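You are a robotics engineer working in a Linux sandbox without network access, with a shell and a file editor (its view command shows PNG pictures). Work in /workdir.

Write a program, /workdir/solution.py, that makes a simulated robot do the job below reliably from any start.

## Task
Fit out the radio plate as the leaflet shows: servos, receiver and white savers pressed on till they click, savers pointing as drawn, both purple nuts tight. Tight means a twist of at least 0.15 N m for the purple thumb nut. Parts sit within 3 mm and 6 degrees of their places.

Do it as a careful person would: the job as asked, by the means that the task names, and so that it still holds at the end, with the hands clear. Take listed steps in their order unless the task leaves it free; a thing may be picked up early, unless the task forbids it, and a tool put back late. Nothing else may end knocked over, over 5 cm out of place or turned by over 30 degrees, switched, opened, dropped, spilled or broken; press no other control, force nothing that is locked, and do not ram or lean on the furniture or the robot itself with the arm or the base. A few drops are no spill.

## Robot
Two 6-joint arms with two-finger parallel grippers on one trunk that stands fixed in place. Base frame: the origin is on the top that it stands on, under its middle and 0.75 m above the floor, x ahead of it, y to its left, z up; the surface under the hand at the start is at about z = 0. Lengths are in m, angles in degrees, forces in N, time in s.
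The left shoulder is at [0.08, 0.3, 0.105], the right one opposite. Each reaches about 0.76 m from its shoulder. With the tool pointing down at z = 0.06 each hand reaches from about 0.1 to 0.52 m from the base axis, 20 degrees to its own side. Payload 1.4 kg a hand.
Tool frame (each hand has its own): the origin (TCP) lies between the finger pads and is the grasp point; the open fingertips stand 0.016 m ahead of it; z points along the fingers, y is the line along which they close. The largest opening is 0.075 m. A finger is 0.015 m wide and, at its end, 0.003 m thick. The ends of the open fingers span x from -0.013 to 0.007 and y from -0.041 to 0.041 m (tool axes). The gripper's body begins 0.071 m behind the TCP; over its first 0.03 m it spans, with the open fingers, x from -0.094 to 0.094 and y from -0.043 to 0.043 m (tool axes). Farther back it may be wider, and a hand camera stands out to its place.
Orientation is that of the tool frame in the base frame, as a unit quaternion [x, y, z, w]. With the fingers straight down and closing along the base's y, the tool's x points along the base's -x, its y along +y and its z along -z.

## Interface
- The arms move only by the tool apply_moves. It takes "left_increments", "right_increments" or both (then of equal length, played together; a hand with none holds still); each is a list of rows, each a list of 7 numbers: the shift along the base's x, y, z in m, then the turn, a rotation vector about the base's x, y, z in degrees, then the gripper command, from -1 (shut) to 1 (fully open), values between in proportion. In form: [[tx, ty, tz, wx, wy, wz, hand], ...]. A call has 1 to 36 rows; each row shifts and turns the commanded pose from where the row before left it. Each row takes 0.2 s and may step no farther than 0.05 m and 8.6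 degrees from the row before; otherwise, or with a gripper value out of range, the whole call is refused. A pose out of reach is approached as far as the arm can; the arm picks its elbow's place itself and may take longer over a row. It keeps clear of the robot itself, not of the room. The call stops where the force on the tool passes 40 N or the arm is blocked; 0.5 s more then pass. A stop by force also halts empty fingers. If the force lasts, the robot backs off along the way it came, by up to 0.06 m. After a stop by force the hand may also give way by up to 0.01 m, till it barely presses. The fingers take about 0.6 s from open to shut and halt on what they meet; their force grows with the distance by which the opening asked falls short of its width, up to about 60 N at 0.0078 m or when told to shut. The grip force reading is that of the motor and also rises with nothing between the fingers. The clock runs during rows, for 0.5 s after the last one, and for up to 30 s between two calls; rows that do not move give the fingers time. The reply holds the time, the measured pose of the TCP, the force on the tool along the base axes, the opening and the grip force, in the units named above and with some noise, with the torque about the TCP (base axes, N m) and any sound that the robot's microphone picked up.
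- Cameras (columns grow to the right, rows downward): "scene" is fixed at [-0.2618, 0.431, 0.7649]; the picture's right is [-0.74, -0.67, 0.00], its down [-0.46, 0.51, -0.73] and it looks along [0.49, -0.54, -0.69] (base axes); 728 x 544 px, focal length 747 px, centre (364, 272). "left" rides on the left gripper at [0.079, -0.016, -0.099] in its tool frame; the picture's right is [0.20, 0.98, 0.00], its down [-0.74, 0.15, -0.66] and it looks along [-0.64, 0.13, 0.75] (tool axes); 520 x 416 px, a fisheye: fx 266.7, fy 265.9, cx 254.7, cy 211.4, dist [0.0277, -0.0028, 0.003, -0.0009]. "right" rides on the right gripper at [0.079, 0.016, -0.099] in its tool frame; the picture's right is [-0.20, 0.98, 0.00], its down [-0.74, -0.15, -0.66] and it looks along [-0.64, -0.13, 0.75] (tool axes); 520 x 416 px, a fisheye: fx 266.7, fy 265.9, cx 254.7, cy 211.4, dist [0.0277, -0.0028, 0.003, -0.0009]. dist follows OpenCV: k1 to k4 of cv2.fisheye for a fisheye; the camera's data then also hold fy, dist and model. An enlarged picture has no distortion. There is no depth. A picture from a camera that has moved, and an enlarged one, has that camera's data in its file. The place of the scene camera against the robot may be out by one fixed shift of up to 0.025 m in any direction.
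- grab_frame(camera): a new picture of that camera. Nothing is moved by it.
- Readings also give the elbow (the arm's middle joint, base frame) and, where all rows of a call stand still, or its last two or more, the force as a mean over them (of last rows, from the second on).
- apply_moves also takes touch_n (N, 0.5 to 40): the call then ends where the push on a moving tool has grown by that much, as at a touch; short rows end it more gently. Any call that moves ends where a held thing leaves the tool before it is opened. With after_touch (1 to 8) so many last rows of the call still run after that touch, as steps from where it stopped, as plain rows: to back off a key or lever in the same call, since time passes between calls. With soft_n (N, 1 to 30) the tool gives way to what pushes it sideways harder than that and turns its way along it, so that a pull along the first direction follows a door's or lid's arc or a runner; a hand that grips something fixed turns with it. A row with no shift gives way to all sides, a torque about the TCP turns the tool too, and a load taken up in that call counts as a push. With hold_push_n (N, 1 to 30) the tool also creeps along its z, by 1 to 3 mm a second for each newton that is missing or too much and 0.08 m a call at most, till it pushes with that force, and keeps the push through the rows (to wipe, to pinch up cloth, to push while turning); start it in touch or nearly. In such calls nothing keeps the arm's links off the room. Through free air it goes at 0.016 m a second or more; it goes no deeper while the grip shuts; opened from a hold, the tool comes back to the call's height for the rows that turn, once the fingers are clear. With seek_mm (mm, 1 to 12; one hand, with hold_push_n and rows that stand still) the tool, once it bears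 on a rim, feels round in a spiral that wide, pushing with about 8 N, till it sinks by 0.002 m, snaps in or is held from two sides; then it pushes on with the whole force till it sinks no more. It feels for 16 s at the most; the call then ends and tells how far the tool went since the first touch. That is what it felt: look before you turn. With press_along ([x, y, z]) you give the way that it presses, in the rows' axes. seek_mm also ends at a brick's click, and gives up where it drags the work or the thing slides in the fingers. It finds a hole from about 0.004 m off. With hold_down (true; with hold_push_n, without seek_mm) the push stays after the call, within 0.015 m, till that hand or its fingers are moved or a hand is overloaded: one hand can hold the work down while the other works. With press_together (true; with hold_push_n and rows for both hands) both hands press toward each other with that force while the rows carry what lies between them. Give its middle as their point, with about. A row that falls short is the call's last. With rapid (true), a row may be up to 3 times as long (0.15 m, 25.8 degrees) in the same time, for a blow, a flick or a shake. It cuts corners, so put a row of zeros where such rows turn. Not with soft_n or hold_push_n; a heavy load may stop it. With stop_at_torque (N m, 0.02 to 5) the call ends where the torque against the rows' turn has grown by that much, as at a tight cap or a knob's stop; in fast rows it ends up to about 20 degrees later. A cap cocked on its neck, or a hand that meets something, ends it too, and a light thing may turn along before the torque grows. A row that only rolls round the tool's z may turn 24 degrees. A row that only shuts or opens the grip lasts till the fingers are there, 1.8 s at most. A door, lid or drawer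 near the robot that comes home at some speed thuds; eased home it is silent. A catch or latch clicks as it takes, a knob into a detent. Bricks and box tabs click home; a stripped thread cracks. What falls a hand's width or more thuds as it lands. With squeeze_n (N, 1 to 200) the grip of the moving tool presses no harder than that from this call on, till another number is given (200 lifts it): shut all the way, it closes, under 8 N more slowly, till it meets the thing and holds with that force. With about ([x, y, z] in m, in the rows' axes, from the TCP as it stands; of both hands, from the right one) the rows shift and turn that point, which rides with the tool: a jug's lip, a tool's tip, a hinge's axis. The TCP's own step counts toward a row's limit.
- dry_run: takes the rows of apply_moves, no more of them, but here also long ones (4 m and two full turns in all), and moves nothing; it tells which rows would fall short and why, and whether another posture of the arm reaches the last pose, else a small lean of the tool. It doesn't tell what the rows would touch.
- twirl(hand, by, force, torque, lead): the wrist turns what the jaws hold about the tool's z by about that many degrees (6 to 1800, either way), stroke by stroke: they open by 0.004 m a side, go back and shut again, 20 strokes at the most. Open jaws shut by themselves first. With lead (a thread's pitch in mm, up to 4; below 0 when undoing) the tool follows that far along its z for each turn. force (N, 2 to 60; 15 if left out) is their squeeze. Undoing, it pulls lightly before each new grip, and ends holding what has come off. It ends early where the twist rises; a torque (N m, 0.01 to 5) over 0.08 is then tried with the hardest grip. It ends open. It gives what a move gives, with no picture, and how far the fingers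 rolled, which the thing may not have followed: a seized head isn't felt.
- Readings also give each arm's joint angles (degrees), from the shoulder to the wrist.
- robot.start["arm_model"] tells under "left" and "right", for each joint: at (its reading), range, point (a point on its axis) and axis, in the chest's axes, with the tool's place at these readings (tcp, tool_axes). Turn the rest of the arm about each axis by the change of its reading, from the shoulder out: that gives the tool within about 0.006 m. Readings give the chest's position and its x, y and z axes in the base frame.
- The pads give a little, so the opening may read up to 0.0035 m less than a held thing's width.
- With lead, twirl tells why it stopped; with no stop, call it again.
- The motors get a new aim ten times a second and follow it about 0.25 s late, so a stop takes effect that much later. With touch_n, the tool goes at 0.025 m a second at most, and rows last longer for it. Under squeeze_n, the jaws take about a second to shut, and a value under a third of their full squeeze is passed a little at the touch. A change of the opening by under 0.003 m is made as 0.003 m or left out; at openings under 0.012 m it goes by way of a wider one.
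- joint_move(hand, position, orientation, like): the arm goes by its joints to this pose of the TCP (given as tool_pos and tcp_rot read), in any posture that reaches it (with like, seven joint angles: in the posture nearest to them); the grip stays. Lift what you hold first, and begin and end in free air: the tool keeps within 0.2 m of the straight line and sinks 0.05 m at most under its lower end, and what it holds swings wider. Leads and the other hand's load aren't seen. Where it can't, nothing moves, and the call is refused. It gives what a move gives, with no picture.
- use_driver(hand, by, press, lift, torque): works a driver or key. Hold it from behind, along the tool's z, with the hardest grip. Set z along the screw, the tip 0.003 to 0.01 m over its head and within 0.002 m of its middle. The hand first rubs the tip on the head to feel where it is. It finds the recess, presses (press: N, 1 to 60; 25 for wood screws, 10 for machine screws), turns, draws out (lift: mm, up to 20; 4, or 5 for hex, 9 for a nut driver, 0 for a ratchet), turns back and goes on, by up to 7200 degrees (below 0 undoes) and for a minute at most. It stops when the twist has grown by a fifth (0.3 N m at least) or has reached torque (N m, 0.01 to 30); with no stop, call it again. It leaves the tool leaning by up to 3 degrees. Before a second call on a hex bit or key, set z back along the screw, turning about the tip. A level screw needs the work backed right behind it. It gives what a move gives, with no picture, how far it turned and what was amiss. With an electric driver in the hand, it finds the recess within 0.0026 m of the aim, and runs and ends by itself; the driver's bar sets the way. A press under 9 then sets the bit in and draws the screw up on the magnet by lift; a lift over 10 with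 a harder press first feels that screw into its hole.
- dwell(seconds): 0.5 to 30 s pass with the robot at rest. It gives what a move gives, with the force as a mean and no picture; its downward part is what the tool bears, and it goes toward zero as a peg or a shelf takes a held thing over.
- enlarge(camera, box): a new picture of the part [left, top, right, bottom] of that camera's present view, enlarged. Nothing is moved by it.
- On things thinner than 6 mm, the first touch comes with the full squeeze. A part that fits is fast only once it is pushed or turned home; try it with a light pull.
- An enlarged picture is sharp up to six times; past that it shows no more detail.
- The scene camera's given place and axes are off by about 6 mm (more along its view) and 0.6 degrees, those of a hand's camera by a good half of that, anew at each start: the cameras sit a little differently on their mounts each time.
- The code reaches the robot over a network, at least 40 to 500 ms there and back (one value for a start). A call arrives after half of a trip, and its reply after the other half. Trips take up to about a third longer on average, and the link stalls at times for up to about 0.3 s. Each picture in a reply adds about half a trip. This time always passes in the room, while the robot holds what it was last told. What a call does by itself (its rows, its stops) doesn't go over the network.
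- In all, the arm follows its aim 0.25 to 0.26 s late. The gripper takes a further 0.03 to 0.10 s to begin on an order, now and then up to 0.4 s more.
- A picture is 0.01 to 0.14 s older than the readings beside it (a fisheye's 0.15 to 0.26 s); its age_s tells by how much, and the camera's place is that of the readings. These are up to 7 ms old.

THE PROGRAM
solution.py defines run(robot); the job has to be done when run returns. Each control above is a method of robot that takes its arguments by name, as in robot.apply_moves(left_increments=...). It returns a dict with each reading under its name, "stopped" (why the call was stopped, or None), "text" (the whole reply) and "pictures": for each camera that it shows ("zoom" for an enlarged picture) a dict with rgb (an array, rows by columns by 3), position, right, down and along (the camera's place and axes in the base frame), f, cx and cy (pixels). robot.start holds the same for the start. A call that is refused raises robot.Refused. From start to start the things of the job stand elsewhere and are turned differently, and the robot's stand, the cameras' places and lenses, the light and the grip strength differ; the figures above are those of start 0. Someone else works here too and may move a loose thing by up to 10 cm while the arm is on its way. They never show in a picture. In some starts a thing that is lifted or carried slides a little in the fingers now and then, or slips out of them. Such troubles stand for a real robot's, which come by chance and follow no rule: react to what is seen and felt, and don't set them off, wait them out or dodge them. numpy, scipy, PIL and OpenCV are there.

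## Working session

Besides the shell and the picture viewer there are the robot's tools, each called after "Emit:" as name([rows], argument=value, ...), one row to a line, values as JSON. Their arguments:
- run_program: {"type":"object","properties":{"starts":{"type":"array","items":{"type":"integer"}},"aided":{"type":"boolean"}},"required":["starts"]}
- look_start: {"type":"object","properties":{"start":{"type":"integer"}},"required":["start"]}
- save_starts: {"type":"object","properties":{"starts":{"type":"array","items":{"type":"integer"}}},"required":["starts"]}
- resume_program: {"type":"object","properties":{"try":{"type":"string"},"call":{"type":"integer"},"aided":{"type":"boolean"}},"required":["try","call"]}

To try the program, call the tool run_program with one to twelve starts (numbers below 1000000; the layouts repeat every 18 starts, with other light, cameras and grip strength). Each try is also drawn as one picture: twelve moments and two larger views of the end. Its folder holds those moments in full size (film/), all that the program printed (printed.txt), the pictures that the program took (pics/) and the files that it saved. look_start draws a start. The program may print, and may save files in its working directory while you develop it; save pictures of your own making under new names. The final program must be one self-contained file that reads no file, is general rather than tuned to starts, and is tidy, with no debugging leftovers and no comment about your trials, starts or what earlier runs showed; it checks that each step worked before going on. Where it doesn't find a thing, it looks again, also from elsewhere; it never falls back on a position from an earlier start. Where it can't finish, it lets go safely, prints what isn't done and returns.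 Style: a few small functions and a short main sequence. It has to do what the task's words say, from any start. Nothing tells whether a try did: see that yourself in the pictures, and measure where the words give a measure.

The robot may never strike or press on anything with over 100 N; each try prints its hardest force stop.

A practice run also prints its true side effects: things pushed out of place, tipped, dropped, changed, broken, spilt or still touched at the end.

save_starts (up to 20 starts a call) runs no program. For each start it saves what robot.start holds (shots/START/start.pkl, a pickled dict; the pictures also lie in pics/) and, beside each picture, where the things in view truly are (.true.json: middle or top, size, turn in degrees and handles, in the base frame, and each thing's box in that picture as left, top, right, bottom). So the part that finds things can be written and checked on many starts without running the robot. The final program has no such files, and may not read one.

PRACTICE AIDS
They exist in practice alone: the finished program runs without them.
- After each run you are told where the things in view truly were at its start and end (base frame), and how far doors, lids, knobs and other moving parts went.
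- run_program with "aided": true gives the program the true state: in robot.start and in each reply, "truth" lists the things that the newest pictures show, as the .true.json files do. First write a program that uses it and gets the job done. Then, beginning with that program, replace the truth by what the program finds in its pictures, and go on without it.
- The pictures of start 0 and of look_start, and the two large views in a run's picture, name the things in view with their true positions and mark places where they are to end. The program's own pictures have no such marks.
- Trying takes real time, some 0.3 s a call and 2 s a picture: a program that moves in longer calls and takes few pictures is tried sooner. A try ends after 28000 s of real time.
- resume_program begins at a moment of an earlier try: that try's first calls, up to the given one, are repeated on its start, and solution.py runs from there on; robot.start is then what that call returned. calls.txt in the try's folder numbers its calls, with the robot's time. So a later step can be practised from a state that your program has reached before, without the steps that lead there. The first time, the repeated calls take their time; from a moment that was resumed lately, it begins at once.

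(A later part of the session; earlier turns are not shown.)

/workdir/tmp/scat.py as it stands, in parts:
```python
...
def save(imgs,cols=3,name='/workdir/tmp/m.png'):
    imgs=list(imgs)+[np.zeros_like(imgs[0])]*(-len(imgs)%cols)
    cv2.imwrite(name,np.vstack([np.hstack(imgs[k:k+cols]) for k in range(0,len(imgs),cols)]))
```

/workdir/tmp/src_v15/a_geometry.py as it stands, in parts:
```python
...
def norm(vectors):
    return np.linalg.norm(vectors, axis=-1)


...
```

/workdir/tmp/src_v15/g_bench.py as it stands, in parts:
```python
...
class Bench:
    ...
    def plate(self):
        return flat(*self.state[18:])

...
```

Emit:
run_program(starts=[2016,2017,2018,2019,2020,2021,2022,2023,2024,2025,2026,2027])

```text
start 2016: the program ran to its end; ended at 1634 s after 722 calls; force stops 0; side effects: none; picture: runs/071_start2016/film.png
truly, at the start (base frame, m): radio plate middle [0.155, -0.12, 0.045], turned -65.0 degrees; orange battery pack middle [0.278, -0.219, 0.015], turned -4.0 degrees; yellow battery bar middle [0.352, -0.147, 0.004], turned -64.0 degrees; blue servo middle [0.379, 0.07, 0.01], turned -31.0 degrees; white servo saver middle [0.065, 0.061, 0.006], turned -52.0 degrees; red servo middle [0.166, 0.069, 0.01], turned 44.0 degrees; white servo saver middle [0.328, -0.083, 0.006], turned 131.0 degrees; green receiver middle [0.277, -0.029, 0.009], turned -9.0 degrees; purple thumb nut middle [0.332, -0.217, 0.008], turned -94.0 degrees; purple thumb nut middle [0.368, -0.332, 0.008], turned 101.0 degrees; intake trumpet middle [0.355, 0.271, 0.021], turned -90.0 degrees; intake trumpet middle [0.359, 0.323, 0.021], turned -90.0 degrees; brass thumb nut middle [0.42, 0.295, 0.008], turned -90.0 degrees; intake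 trumpet middle [0.359, 0.219, 0.021], turned -90.0 degrees; brass thumb nut middle [0.42, 0.36, 0.008], turned -90.0 degrees; intake trumpet middle [0.355, 0.375, 0.021], turned -90.0 degrees
truly, at the end (base frame, m): radio plate middle [0.155, -0.12, 0.045], turned -65.0 degrees; orange battery pack middle [0.182, -0.18, 0.057], turned -65.0 degrees; yellow battery bar middle [0.183, -0.18, 0.076], turned -65.0 degrees; blue servo middle [0.124, -0.053, 0.038], turned -65.0 degrees; white servo saver middle [0.107, -0.061, 0.062], turned -65.0 degrees; red servo middle [0.142, -0.093, 0.038], turned -65.0 degrees; white servo saver middle [0.126, -0.101, 0.062], turned -65.0 degrees; green receiver middle [0.161, -0.133, 0.052], turned -65.0 degrees; purple thumb nut middle [0.215, -0.165, 0.087], turned 56.0 degrees; purple thumb nut middle [0.151, -0.195, 0.087], turned 175.0 degrees
The radio plate is fitted out.

start 2017: the program ran to its end; ended at 2326 s after 923 calls; force stops 0; side effects: none; picture: runs/071_start2017/film.png
truly, at the start (base frame, m): radio plate middle [0.186, 0.058, 0.045], turned -145.0 degrees; orange battery pack middle [0.305, -0.206, 0.015], turned -9.0 degrees; yellow battery bar middle [0.274, -0.328, 0.004], turned -87.0 degrees; blue servo middle [0.272, -0.114, 0.01], turned 117.0 degrees; white servo saver middle [0.215, -0.12, 0.006], turned 1.0 degrees; red servo middle [0.19, -0.215, 0.01], turned 64.0 degrees; white servo saver middle [0.335, -0.097, 0.006], turned -81.0 degrees; green receiver middle [0.367, 0.068, 0.009], turned 122.0 degrees; purple thumb nut middle [0.401, -0.142, 0.008], turned 30.0 degrees; purple thumb nut middle [0.397, -0.221, 0.008], turned 172.0 degrees;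 intake trumpet middle [0.355, 0.271, 0.021], turned -90.0 degrees; intake trumpet middle [0.359, 0.323, 0.021], turned -90.0 degrees; brass thumb nut middle [0.42, 0.295, 0.008], turned -90.0 degrees; intake trumpet middle [0.359, 0.219, 0.021], turned -90.0 degrees; brass thumb nut middle [0.42, 0.36, 0.008], turned -90.0 degrees; intake trumpet middle [0.355, 0.375, 0.021], turned -90.0 degrees
truly, at the end (base frame, m): radio plate middle [0.184, 0.057, 0.045], turned -144.0 degrees; orange battery pack middle [0.131, 0.018, 0.057], turned 37.0 degrees; yellow battery bar middle [0.131, 0.018, 0.076], turned 36.0 degrees; blue servo middle [0.244, 0.101, 0.038], turned -143.0 degrees; white servo saver middle [0.197, 0.089, 0.062], turned -143.0 degrees; red servo middle [0.208, 0.075, 0.038], turned -143.0 degrees; white servo saver middle [0.233, 0.115, 0.062], turned -142.0 degrees; green receiver middle [0.173, 0.048, 0.052], turned -144.0 degrees; purple thumb nut middle [0.152, -0.011, 0.087], turned 51.0 degrees; purple thumb nut middle [0.11, 0.046, 0.087], turned -49.0 degrees
Setback with the steering servo: it does not lie as it did.
Setback with the speed servo: it does not lie as it did.
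Setback with the battery: the plate is not where it was.
The radio plate is fitted out.

start 2018: the program ran to its end; ended at 1801 s after 719 calls; force stops 0; side effects: none; picture: runs/071_start2018/film.png
truly, at the start (base frame, m): radio plate middle [0.182, -0.162, 0.045], turned -76.0 degrees; orange battery pack middle [0.378, -0.229, 0.015], turned -73.0 degrees; yellow battery bar middle [0.241, -0.343, 0.004], turned -85.0 degrees; blue servo middle [0.311, -0.136, 0.01], turned -110.0 degrees; white servo saver middle [0.385, -0.089, 0.006], turned -155.0 degrees; red servo middle [0.211, 0.065, 0.01], turned -171.0 degrees; white servo saver middle [0.079, 0.107, 0.006], turned -26.0 degrees; green receiver middle [0.384, -0.156, 0.009], turned 124.0 degrees; purple thumb nut middle [0.37, -0.017, 0.008], turned 63.0 degrees; purple thumb nut middle [0.358, -0.295, 0.008], turned -151.0 degrees; brass thumb nut middle [0.37, 0.31, 0.008], turned -90.0 degrees; brass thumb nut middle [0.37, 0.245, 0.008], turned -90.0 degrees; intake trumpet middle [0.309, 0.273, 0.021], turned -90.0 degrees; intake trumpet middle [0.305, 0.325, 0.021], turned -90.0 degrees; intake trumpet middle [0.305, 0.221, 0.021], turned -90.0 degrees; intake trumpet middle [0.309, 0.169, 0.021], turned -90.0 degrees
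truly, at the end (base frame, m): radio plate middle [0.183, -0.163, 0.045], turned -75.0 degrees; orange battery pack middle [0.2, -0.226, 0.057], turned -75.0 degrees; yellow battery bar middle [0.2, -0.226, 0.076], turned -75.0 degrees; blue servo middle [0.164, -0.091, 0.038], turned -75.0 degrees; white servo saver middle [0.158, -0.138, 0.062], turned -75.0 degrees; red servo middle [0.175, -0.134, 0.038], turned -75.0 degrees; white servo saver middle [0.146, -0.096, 0.062], turned -74.0 degrees; green receiver middle [0.187, -0.176, 0.052], turned -75.0 degrees; purple thumb nut middle [0.234, -0.217, 0.087], turned -163.0 degrees; purple thumb nut middle [0.167, -0.235, 0.087], turned -144.0 degrees; intake trumpet middle [0.305, 0.325, 0.021], turned -90.0 degrees; intake trumpet middle [0.309, 0.273, 0.021], turned -90.0 degrees
The radio plate is fitted out.

start 2019: the program ran to its end; ended at 1478 s after 671 calls; force stops 0; side effects: none; picture: runs/071_start2019/film.png
truly, at the start (base frame, m): radio plate middle [0.255, -0.189, 0.045], turned -111.0 degrees; orange battery pack middle [0.307, 0.003, 0.015], turned -93.0 degrees; yellow battery bar middle [0.285, -0.35, 0.004], turned -63.0 degrees; blue servo middle [0.417, -0.019, 0.01], turned 112.0 degrees; white servo saver middle [0.408, -0.158, 0.006], turned -132.0 degrees; red servo middle [0.111, 0.03, 0.01], turned -134.0 degrees; white servo saver middle [0.428, 0.047, 0.006], turned 0.0 degrees; green receiver middle [0.482, -0.001, 0.009], turned -126.0 degrees; purple thumb nut middle [0.425, -0.296, 0.008], turned 162.0 degrees; purple thumb nut middle [0.209, -0.366, 0.008], turned 155.0 degrees; intake trumpet middle [0.409, 0.273, 0.021], turned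 -90.0 degrees; intake trumpet middle [0.405, 0.325, 0.021], turned -90.0 degrees; intake trumpet middle [0.405, 0.221, 0.021], turned -90.0 degrees; brass thumb nut middle [0.47, 0.31, 0.008], turned -90.0 degrees; cylinder head middle [0.324, 0.25, 0.017], turned -90.0 degrees; brass thumb nut middle [0.47, 0.245, 0.008], turned -90.0 degrees
truly, at the end (base frame, m): radio plate middle [0.255, -0.19, 0.045], turned -111.0 degrees; orange battery pack middle [0.232, -0.251, 0.057], turned -111.0 degrees; yellow battery bar middle [0.232, -0.251, 0.076], turned -111.0 degrees; blue servo middle [0.282, -0.121, 0.038], turned -111.0 degrees; white servo saver middle [0.249, -0.155, 0.062], turned -111.0 degrees; red servo middle [0.266, -0.162, 0.038], turned -111.0 degrees; white servo saver middle [0.265, -0.114, 0.062], turned -111.0 degrees; green receiver middle [0.25, -0.203, 0.052], turned -111.0 degrees; purple thumb nut middle [0.199, -0.239, 0.087], turned -53.0 degrees; purple thumb nut middle [0.265, -0.264, 0.087], turned -148.0 degrees
The radio plate is fitted out.

start 2020: the program ran to its end; ended at 1731 s after 722 calls; force stops 0; side effects: none; picture: runs/071_start2020/film.png
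truly, at the start (base frame, m): radio plate middle [0.209, -0.138, 0.045], turned 1.0 degrees; orange battery pack middle [0.409, -0.134, 0.015], turned 153.0 degrees; yellow battery bar middle [0.224, -0.33, 0.004], turned -97.0 degrees; blue servo middle [0.11, -0.006, 0.01], turned -34.0 degrees; white servo saver middle [0.444, 0.062, 0.006], turned 45.0 degrees; red servo middle [0.556, 0.098, 0.01], turned 126.0 degrees; white servo saver middle [0.342, -0.001, 0.006], turned 134.0 degrees; green receiver middle [0.351, -0.261, 0.009], turned -67.0 degrees; purple thumb nut middle [0.466, -0.113, 0.008], turned -86.0 degrees; purple thumb nut middle [0.368, -0.195, 0.008], turned 74.0 degrees; intake trumpet middle [0.409, 0.273, 0.021], turned -90.0 degrees; intake trumpet middle [0.405, 0.325, 0.021], turned -90.0 degrees; intake trumpet middle [0.405, 0.221, 0.021], turned -90.0 degrees; brass thumb nut middle [0.47, 0.31, 0.008], turned -90.0 degrees; cylinder head middle [0.324, 0.25, 0.017], turned -90.0 degrees; brass thumb nut middle [0.47, 0.245, 0.008], turned -90.0 degrees
truly, at the end (base frame, m): radio plate middle [0.209, -0.138, 0.045], turned 1.0 degrees; orange battery pack middle [0.276, -0.138, 0.057], turned -179.0 degrees; yellow battery bar middle [0.275, -0.138, 0.076], turned 0.0 degrees; blue servo middle [0.135, -0.139, 0.038], turned 0.0 degrees; white servo saver middle [0.179, -0.157, 0.062], turned 1.0 degrees; red servo middle [0.179, -0.139, 0.038], turned 0.0 degrees; white servo saver middle [0.136, -0.157, 0.062], turned 1.0 degrees; green receiver middle [0.223, -0.138, 0.052], turned 1.0 degrees; purple thumb nut middle [0.276, -0.172, 0.087], turned 44.0 degrees; purple thumb nut middle [0.275, -0.102, 0.087], turned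 -165.0 degrees
Setback with the second nut: the grasp missed.
The radio plate is fitted out.

start 2021: the program ran to its end; ended at 1636 s after 756 calls; force stops 0; side effects: none; picture: runs/071_start2021/film.png
truly, at the start (base frame, m): radio plate middle [0.36, -0.178, 0.045], turned -7.0 degrees; orange battery pack middle [0.259, 0.005, 0.015], turned 75.0 degrees; yellow battery bar middle [0.269, -0.325, 0.004], turned -80.0 degrees; blue servo middle [0.155, -0.254, 0.01], turned 55.0 degrees; white servo saver middle [0.508, 0.143, 0.006], turned -149.0 degrees; red servo middle [0.164, 0.027, 0.01], turned -117.0 degrees; white servo saver middle [0.269, 0.067, 0.006], turned -15.0 degrees; green receiver middle [0.412, 0.06, 0.009], turned 144.0 degrees; purple thumb nut middle [0.357, -0.321, 0.008], turned 139.0 degrees; purple thumb nut middle [0.381, -0.079, 0.008], turned -14.0 degrees; intake trumpet middle [0.355, 0.271, 0.021], turned -90.0 degrees; intake trumpet middle [0.359, 0.323, 0.021], turned -90.0 degrees; brass thumb nut middle [0.42, 0.295, 0.008], turned -90.0 degrees; intake trumpet middle [0.359, 0.219, 0.021], turned -90.0 degrees; brass thumb nut middle [0.42, 0.36, 0.008], turned -90.0 degrees; intake trumpet middle [0.355, 0.375, 0.021], turned -90.0 degrees
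truly, at the end (base frame, m): radio plate middle [0.36, -0.177, 0.045], turned -8.0 degrees; orange battery pack middle [0.425, -0.187, 0.057], turned 172.0 degrees; yellow battery bar middle [0.425, -0.187, 0.076], turned -8.0 degrees; blue servo middle [0.286, -0.167, 0.038], turned -8.0 degrees; white servo saver middle [0.327, -0.191, 0.062], turned -8.0 degrees; red servo middle [0.33, -0.173, 0.038], turned -9.0 degrees; white servo saver middle [0.284, -0.185, 0.062], turned -8.0 degrees; green receiver middle [0.374, -0.179, 0.052], turned -8.0 degrees; purple thumb nut middle [0.42, -0.221, 0.087], turned -160.0 degrees; purple thumb nut middle [0.43, -0.152, 0.087], turned -46.0 degrees
Setback with the speed saver: a move was cut short.
Setback with the speed saver: it does not lie as it did.
Setback with the speed saver: something is in the way.
The radio plate is fitted out.

start 2022: the program ran to its end; ended at 1595 s after 704 calls; force stops 0; side effects: none; picture: runs/071_start2022/film.png
truly, at the start (base frame, m): radio plate middle [0.227, -0.108, 0.045], turned -96.0 degrees; orange battery pack middle [0.421, -0.133, 0.015], turned 96.0 degrees; yellow battery bar middle [0.396, -0.286, 0.004], turned -129.0 degrees; blue servo middle [0.096, 0.069, 0.01], turned 58.0 degrees; white servo saver middle [0.299, 0.053, 0.006], turned 53.0 degrees; red servo middle [0.207, 0.074, 0.01], turned 45.0 degrees; white servo saver middle [0.366, 0.126, 0.006], turned -132.0 degrees; green receiver middle [0.155, 0.212, 0.009], turned -147.0 degrees; purple thumb nut middle [0.456, 0.092, 0.008], turned 74.0 degrees; purple thumb nut middle [0.41, 0.034, 0.008], turned 87.0 degrees; intake trumpet middle [0.355, 0.271, 0.021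], turned -90.0 degrees; brass thumb nut middle [0.42, 0.295, 0.008], turned -90.0 degrees; intake trumpet middle [0.359, 0.323, 0.021], turned -90.0 degrees; brass thumb nut middle [0.42, 0.36, 0.008], turned -90.0 degrees; intake trumpet middle [0.359, 0.219, 0.021], turned -90.0 degrees; intake trumpet middle [0.355, 0.375, 0.021], turned -90.0 degrees
truly, at the end (base frame, m): radio plate middle [0.228, -0.108, 0.045], turned -96.0 degrees; orange battery pack middle [0.22, -0.174, 0.057], turned 84.0 degrees; yellow battery bar middle [0.22, -0.174, 0.076], turned -96.0 degrees; blue servo middle [0.236, -0.035, 0.038], turned -96.0 degrees; white servo saver middle [0.213, -0.076, 0.062], turned -96.0 degrees; red servo middle [0.231, -0.078, 0.038], turned -97.0 degrees; white servo saver middle [0.218, -0.033, 0.062], turned -96.0 degrees; green receiver middle [0.226, -0.122, 0.052], turned -97.0 degrees; purple thumb nut middle [0.255, -0.178, 0.087], turned 18.0 degrees; purple thumb nut middle [0.186, -0.17, 0.087], turned 71.0 degrees
The radio plate is fitted out.

start 2023: the program ran to its end; ended at 1696 s after 695 calls; force stops 0; side effects: none; picture: runs/071_start2023/film.png
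truly, at the start (base frame, m): radio plate middle [0.25, -0.103, 0.045], turned -140.0 degrees; orange battery pack middle [0.373, -0.255, 0.015], turned -46.0 degrees; yellow battery bar middle [0.201, -0.351, 0.004], turned -103.0 degrees; blue servo middle [0.453, -0.249, 0.01], turned 63.0 degrees; white servo saver middle [0.39, -0.089, 0.006], turned -15.0 degrees; red servo middle [0.37, 0.071, 0.01], turned -157.0 degrees; white servo saver middle [0.305, 0.069, 0.006], turned -76.0 degrees; green receiver middle [0.464, -0.072, 0.009], turned 169.0 degrees; purple thumb nut middle [0.232, -0.284, 0.008], turned -56.0 degrees; purple thumb nut middle [0.432, 0.002, 0.008], turned -25.0 degrees; intake trumpet middle [0.409, 0.273, 0.021], turned -90.0 degrees; intake trumpet middle [0.405, 0.325, 0.021], turned -90.0 degrees; intake trumpet middle [0.405, 0.221, 0.021], turned -90.0 degrees; brass thumb nut middle [0.47, 0.31, 0.008], turned -90.0 degrees; cylinder head middle [0.324, 0.25, 0.017], turned -90.0 degrees; brass thumb nut middle [0.47, 0.245, 0.008], turned -90.0 degrees
truly, at the end (base frame, m): radio plate middle [0.25, -0.103, 0.045], turned -140.0 degrees; orange battery pack middle [0.2, -0.145, 0.057], turned 40.0 degrees; yellow battery bar middle [0.199, -0.145, 0.076], turned -140.0 degrees; blue servo middle [0.307, -0.055, 0.038], turned -140.0 degrees; white servo saver middle [0.261, -0.07, 0.062], turned -141.0 degrees; red servo middle [0.273, -0.084, 0.038], turned -140.0 degrees; white servo saver middle [0.295, -0.041, 0.062], turned -140.0 degrees; green receiver middle [0.239, -0.112, 0.052], turned -140.0 degrees; purple thumb nut middle [0.177, -0.119, 0.087], turned 70.0 degrees; purple thumb nut middle [0.222,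 -0.172, 0.087], turned -86.0 degrees
Setback with the speed servo: it does not lie as it did.
Setback with the speed servo: it does not lie as it did.
The radio plate is fitted out.

start 2024: the program ran to its end; ended at 1584 s after 739 calls; force stops 0; side effects: none; picture: runs/071_start2024/film.png
truly, at the start (base frame, m): radio plate middle [0.348, -0.185, 0.045], turned 82.0 degrees; orange battery pack middle [0.164, -0.349, 0.015], turned -145.0 degrees; yellow battery bar middle [0.188, -0.531, 0.004], turned -100.0 degrees; blue servo middle [0.336, -0.376, 0.01], turned 18.0 degrees; white servo saver middle [0.428, -0.325, 0.006], turned 67.0 degrees; red servo middle [0.461, -0.187, 0.01], turned 59.0 degrees; white servo saver middle [0.245, -0.164, 0.006], turned 92.0 degrees; green receiver middle [0.458, -0.572, 0.009], turned 74.0 degrees; purple thumb nut middle [0.364, -0.588, 0.008], turned -172.0 degrees; purple thumb nut middle [0.481, -0.409, 0.008], turned -31.0 degrees; camshaft middle [0.45, 0.27, 0.019], turned -90.0 degrees; engine crankcase middle [0.345, 0.27, 0.07], turned -90.0 degrees; crankshaft middle [0.487, 0.269, 0.025], turned -90.0 degrees; wooden shaft rest middle [0.47, 0.27, 0.015], turned -90.0 degrees; intake trumpet middle [0.405, 0.125, 0.021], turned -90.0 degrees; cam cover middle [0.47, 0.48, 0.012], turned -90.0 degrees
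truly, at the end (base frame, m): radio plate middle [0.348, -0.185, 0.045], turned 82.0 degrees; orange battery pack middle [0.357, -0.12, 0.057], turned 82.0 degrees; yellow battery bar middle [0.357, -0.119, 0.076], turned -99.0 degrees; blue servo middle [0.337, -0.258, 0.038], turned 82.0 degrees; white servo saver middle [0.355, -0.261, 0.062], turned 82.0 degrees; red servo middle [0.343, -0.214, 0.038], turned 82.0 degrees; white servo saver middle [0.361, -0.217, 0.062], turned 82.0 degrees; green receiver middle [0.35, -0.171, 0.052], turned 82.0 degrees; purple thumb nut middle [0.392, -0.124, 0.087], turned -120.0 degrees; purple thumb nut middle [0.322, -0.114, 0.087], turned -19.0 degrees
Setback with the steering servo: it does not lie as it did.
Setback with the steering servo: a move was cut short.
Setback with the speed servo: it does not lie as it did.
Setback with the speed servo: it does not lie as it did.
Setback with the steering saver: it is not in the fingers as it should be.
The radio plate is fitted out.

start 2025: the program ran to its end; ended at 1626 s after 643 calls; force stops 0; side effects: none; picture: runs/071_start2025/film.png
truly, at the start (base frame, m): radio plate middle [0.321, -0.248, 0.045], turned 177.0 degrees; orange battery pack middle [0.468, -0.401, 0.015], turned -6.0 degrees; yellow battery bar middle [0.364, -0.362, 0.004], turned -114.0 degrees; blue servo middle [0.092, -0.091, 0.01], turned -25.0 degrees; white servo saver middle [0.498, -0.144, 0.006], turned -166.0 degrees; red servo middle [0.504, 0.067, 0.01], turned 0.0 degrees; white servo saver middle [0.414, -0.041, 0.006], turned 81.0 degrees; green receiver middle [0.427, -0.127, 0.009], turned -101.0 degrees; purple thumb nut middle [0.503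, -0.274, 0.008], turned -144.0 degrees; purple thumb nut middle [0.397, -0.473, 0.008], turned 168.0 degrees; intake trumpet middle [0.405, 0.225, 0.021], turned -90.0 degrees; camshaft middle [0.45, 0.37, 0.019], turned -90.0 degrees; engine crankcase middle [0.345, 0.37, 0.07], turned -90.0 degrees; crankshaft middle [0.487, 0.369, 0.025], turned -90.0 degrees; brass thumb nut middle [0.47, 0.21, 0.008], turned -90.0 degrees; intake trumpet middle [0.409, 0.173, 0.021], turned -90.0 degrees
truly, at the end (base frame, m): radio plate middle [0.32, -0.247, 0.045], turned 176.0 degrees; orange battery pack middle [0.255, -0.243, 0.057], turned 176.0 degrees; yellow battery bar middle [0.255, -0.243, 0.076], turned -4.0 degrees; blue servo middle [0.394, -0.252, 0.038], turned 176.0 degrees; white servo saver middle [0.351, -0.231, 0.062], turned 176.0 degrees; red servo middle [0.35, -0.249, 0.038], turned 176.0 degrees; white servo saver middle [0.395, -0.234, 0.062], turned 176.0 degrees; green receiver middle [0.306, -0.246, 0.052], turned 176.0 degrees; purple thumb nut middle [0.257, -0.208, 0.087], turned -147.0 degrees; purple thumb nut middle [0.252, -0.278, 0.087], turned -119.0 degrees
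Setback with the steering servo: it does not lie as it did.
The radio plate is fitted out.

start 2026: the program ran to its end; ended at 1628 s after 649 calls; force stops 0; side effects: none; picture: runs/071_start2026/film.png
truly, at the start (base frame, m): radio plate middle [0.204, -0.16, 0.045], turned 8.0 degrees; orange battery pack middle [0.186, -0.293, 0.015], turned 47.0 degrees; yellow battery bar middle [0.288, -0.328, 0.004], turned -81.0 degrees; blue servo middle [0.266, 0.081, 0.01], turned -37.0 degrees; white servo saver middle [0.45, -0.173, 0.006], turned -172.0 degrees; red servo middle [0.37, 0.096, 0.01], turned -111.0 degrees; white servo saver middle [0.337, -0.124, 0.006], turned 10.0 degrees; green receiver middle [0.291, -0.045, 0.009], turned 0.0 degrees; purple thumb nut middle [0.397, -0.19, 0.008], turned -174.0 degrees; purple thumb nut middle [0.342, -0.248, 0.008], turned -151.0 degrees; intake trumpet middle [0.409, 0.273, 0.021], turned -90.0 degrees; intake trumpet middle [0.405, 0.325, 0.021], turned -90.0 degrees; intake trumpet middle [0.405, 0.221, 0.021], turned -90.0 degrees; brass thumb nut middle [0.47, 0.31, 0.008], turned -90.0 degrees; cylinder head middle [0.324, 0.25, 0.017], turned -90.0 degrees; brass thumb nut middle [0.47, 0.245, 0.008], turned -90.0 degrees
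truly, at the end (base frame, m): radio plate middle [0.204, -0.161, 0.045], turned 8.0 degrees; orange battery pack middle [0.269, -0.153, 0.057], turned -172.0 degrees; yellow battery bar middle [0.269, -0.152, 0.076], turned 7.0 degrees; blue servo middle [0.13, -0.171, 0.038], turned 7.0 degrees; white servo saver middle [0.176, -0.183, 0.062], turned 7.0 degrees; red servo middle [0.174, -0.165, 0.038], turned 8.0 degrees; white servo saver middle [0.133, -0.189, 0.062], turned 8.0 degrees; green receiver middle [0.218, -0.159, 0.052], turned 8.0 degrees; purple thumb nut middle [0.264, -0.118, 0.087], turned 163.0 degrees; purple thumb nut middle [0.274, -0.187, 0.087], turned -51.0 degrees
The radio plate is fitted out.

start 2027: the program ran to its end; ended at 1560 s after 700 calls; force stops 0; side effects: none; picture: runs/071_start2027/film.png
truly, at the start (base frame, m): radio plate middle [0.254, -0.073, 0.045], turned -94.0 degrees; orange battery pack middle [0.352, -0.278, 0.015], turned 15.0 degrees; yellow battery bar middle [0.181, -0.223, 0.004], turned -60.0 degrees; blue servo middle [0.225, 0.177, 0.01], turned -145.0 degrees; white servo saver middle [0.163, -0.021, 0.006], turned 148.0 degrees; red servo middle [0.382, -0.015, 0.01], turned 115.0 degrees; white servo saver middle [0.397, 0.045, 0.006], turned -74.0 degrees; green receiver middle [0.463, 0.214, 0.009], turned -150.0 degrees; purple thumb nut middle [0.285, -0.225, 0.008], turned 158.0 degrees; purple thumb nut middle [0.405, -0.089, 0.008], turned 50.0 degrees; intake trumpet middle [0.355, 0.271, 0.021], turned -90.0 degrees; intake trumpet middle [0.359, 0.323, 0.021], turned -90.0 degrees; brass thumb nut middle [0.42, 0.295, 0.008], turned -90.0 degrees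; intake trumpet middle [0.359, 0.219, 0.021], turned -90.0 degrees; brass thumb nut middle [0.42, 0.36, 0.008], turned -90.0 degrees; intake trumpet middle [0.355, 0.375, 0.021], turned -90.0 degrees
truly, at the end (base frame, m): radio plate middle [0.254, -0.073, 0.045], turned -94.0 degrees; orange battery pack middle [0.249, -0.139, 0.057], turned -94.0 degrees; yellow battery bar middle [0.249, -0.139, 0.076], turned -94.0 degrees; blue servo middle [0.26, 0.001, 0.038], turned -95.0 degrees; white servo saver middle [0.238, -0.042, 0.062], turned -94.0 degrees; red servo middle [0.256, -0.043, 0.038], turned -95.0 degrees; white servo saver middle [0.241, 0.002, 0.062], turned -94.0 degrees; green receiver middle [0.253, -0.087, 0.052], turned -95.0 degrees; purple thumb nut middle [0.284, -0.142, 0.087], turned -31.0 degrees; purple thumb nut middle [0.214, -0.136, 0.087], turned 53.0 degrees
Setback with the steering saver: it is not in the fingers as it should be.
The radio plate is fitted out.
```

```bash
cd /workdir && ls runs/071_start2016 runs/071_start2016/film | head -40; cat > tmp/chk071.py <<'E'
import numpy as np
# plate(x,y,yaw); battery; bar; blue; red; receiver; savers; nuts  (as reported at the end)
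R={2016:((155,-120,-65),(182,-180,-65),(183,-180,-65),(124,-53,-65),(142,-93,-65),(161,-133,-65),(107,-61,-65),(126,-101,-65),(215,-165),(151,-195)),
2017:((184,57,-144),(131,18,37),(131,18,36),(244,101,-143),(208,75,-143),(173,48,-144),(233,115,-142),(197,89,-143),(152,-11),(110,46)),
2018:((183,-163,-75),(200,-226,-75),(200,-226,-75),(164,-91,-75),(175,-134,-75),(187,-176,-75),(146,-96,-74),(158,-138,-75),(234,-217),(167,-235)),
2019:((255,-190,-111),(232,-251,-111),(232,-251,-111),(282,-121,-111),(266,-162,-111),(250,-203,-111),(265,-114,-111),(249,-155,-111),(265,-264),(199,-239)),
2020:((209,-138,1),(276,-138,-179),(275,-138,0),(135,-139,0),(179,-139,0),(223,-138,1),(136,-157,1),(179,-157,1),(275,-102),(276,-172)),
2021:((360,-177,-8),(425,-187,172),(425,-187,-8),(286,-167,-8),(330,-173,-9),(374,-179,-8),(284,-185,-8),(327,-191,-8),(430,-152),(420,-221)),
2022:((228,-108,-96),(220,-174,84),(220,-174,-96),(236,-35,-96),(231,-78,-97),(226,-122,-97),(218,-33,-96),(213,-76,-96),(255,-178),(186,-170)),
2023:((250,-103,-140),(200,-145,40),(199,-145,-140),(307,-55,-140),(273,-84,-140),(239,-112,-140),(295,-41,-140),(261,-70,-141),(222,-172),(177,-119)),
2024:((348,-185,82),(357,-120,82),(357,-119,-99),(337,-258,82),(343,-214,82),(350,-171,82),(355,-261,82),(361,-217,82),(322,-114),(392,-124)),
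2025:((320,-247,176),(255,-243,176),(255,-243,-4),(394,-252,176),(350,-249,176),(306,-246,176),(395,-234,176),(351,-231,176),(252,-278),(257,-208)),
2026:((204,-161,8),(269,-153,-172),(269,-152,7),(130,-171,7),(174,-165,8),(218,-159,8),(133,-189,8),(176,-183,7),(264,-118),(274,-187)),
2027:((254,-73,-94),(249,-139,-94),(249,-139,-94),(260,1,-95),(256,-43,-95),(253,-87,-95),(241,2,-94),(238,-42,-94),(284,-142),(214,-136))}
P=[(66,0),(66,0),(-74,0),(-30,0),(14,0),(-74,-18.2),(-30,-18.2),(66,35),(66,-35)]
for s,(pl,*parts) in R.items():
    a=np.radians(pl[2]); M=np.array([[np.cos(a),np.sin(a)],[-np.sin(a),np.cos(a)]])
    d=[np.linalg.norm(M@(np.array(p[:2])-pl[:2])-q) for p,q in zip(parts,P)]
    y=[abs((p[2]-pl[2]+90)%180-90) if k<2 else abs((p[2]-pl[2]+180)%360-180) for k,p in enumerate(parts[:7])]
    print(s,'max %.1f mm, %d deg'%(max(d),max(y)))
E
python3 tmp/chk071.py; python3 - <<'E'
from PIL import Image
import glob
fs=sorted(glob.glob('/workdir/runs/071_*/film.png')); W=Image.new('RGB',(4*420,3*315))
for k,f in enumerate(fs): W.paste(Image.open(f).crop((52,600,587,1000)).resize((420,315)),(k%4*420,k//4*315))
W.save('/workdir/tmp/m.png')
E
```

```text
runs/071_start2016:
calls.txt
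film
film.png
pics
printed.txt
solution.py

runs/071_start2016/film:
00_0s.png
01_38s.png
02_107s.png
03_171s.png
04_253s.png
05_390s.png
06_574s.png
07_673s.png
08_840s.png
09_1038s.png
10_1350s.png
11_1634s.png
2016 max 0.9 mm, 0 deg
2017 max 1.2 mm, 2 deg
2018 max 1.1 mm, 1 deg
2019 max 1.0 mm, 0 deg
2020 max 1.5 mm, 1 deg
2021 max 0.9 mm, 1 deg
2022 max 1.2 mm, 1 deg
2023 max 0.7 mm, 1 deg
2024 max 1.1 mm, 1 deg
2025 max 1.0 mm, 0 deg
2026 max 1.2 mm, 1 deg
2027 max 0.9 mm, 1 deg
```

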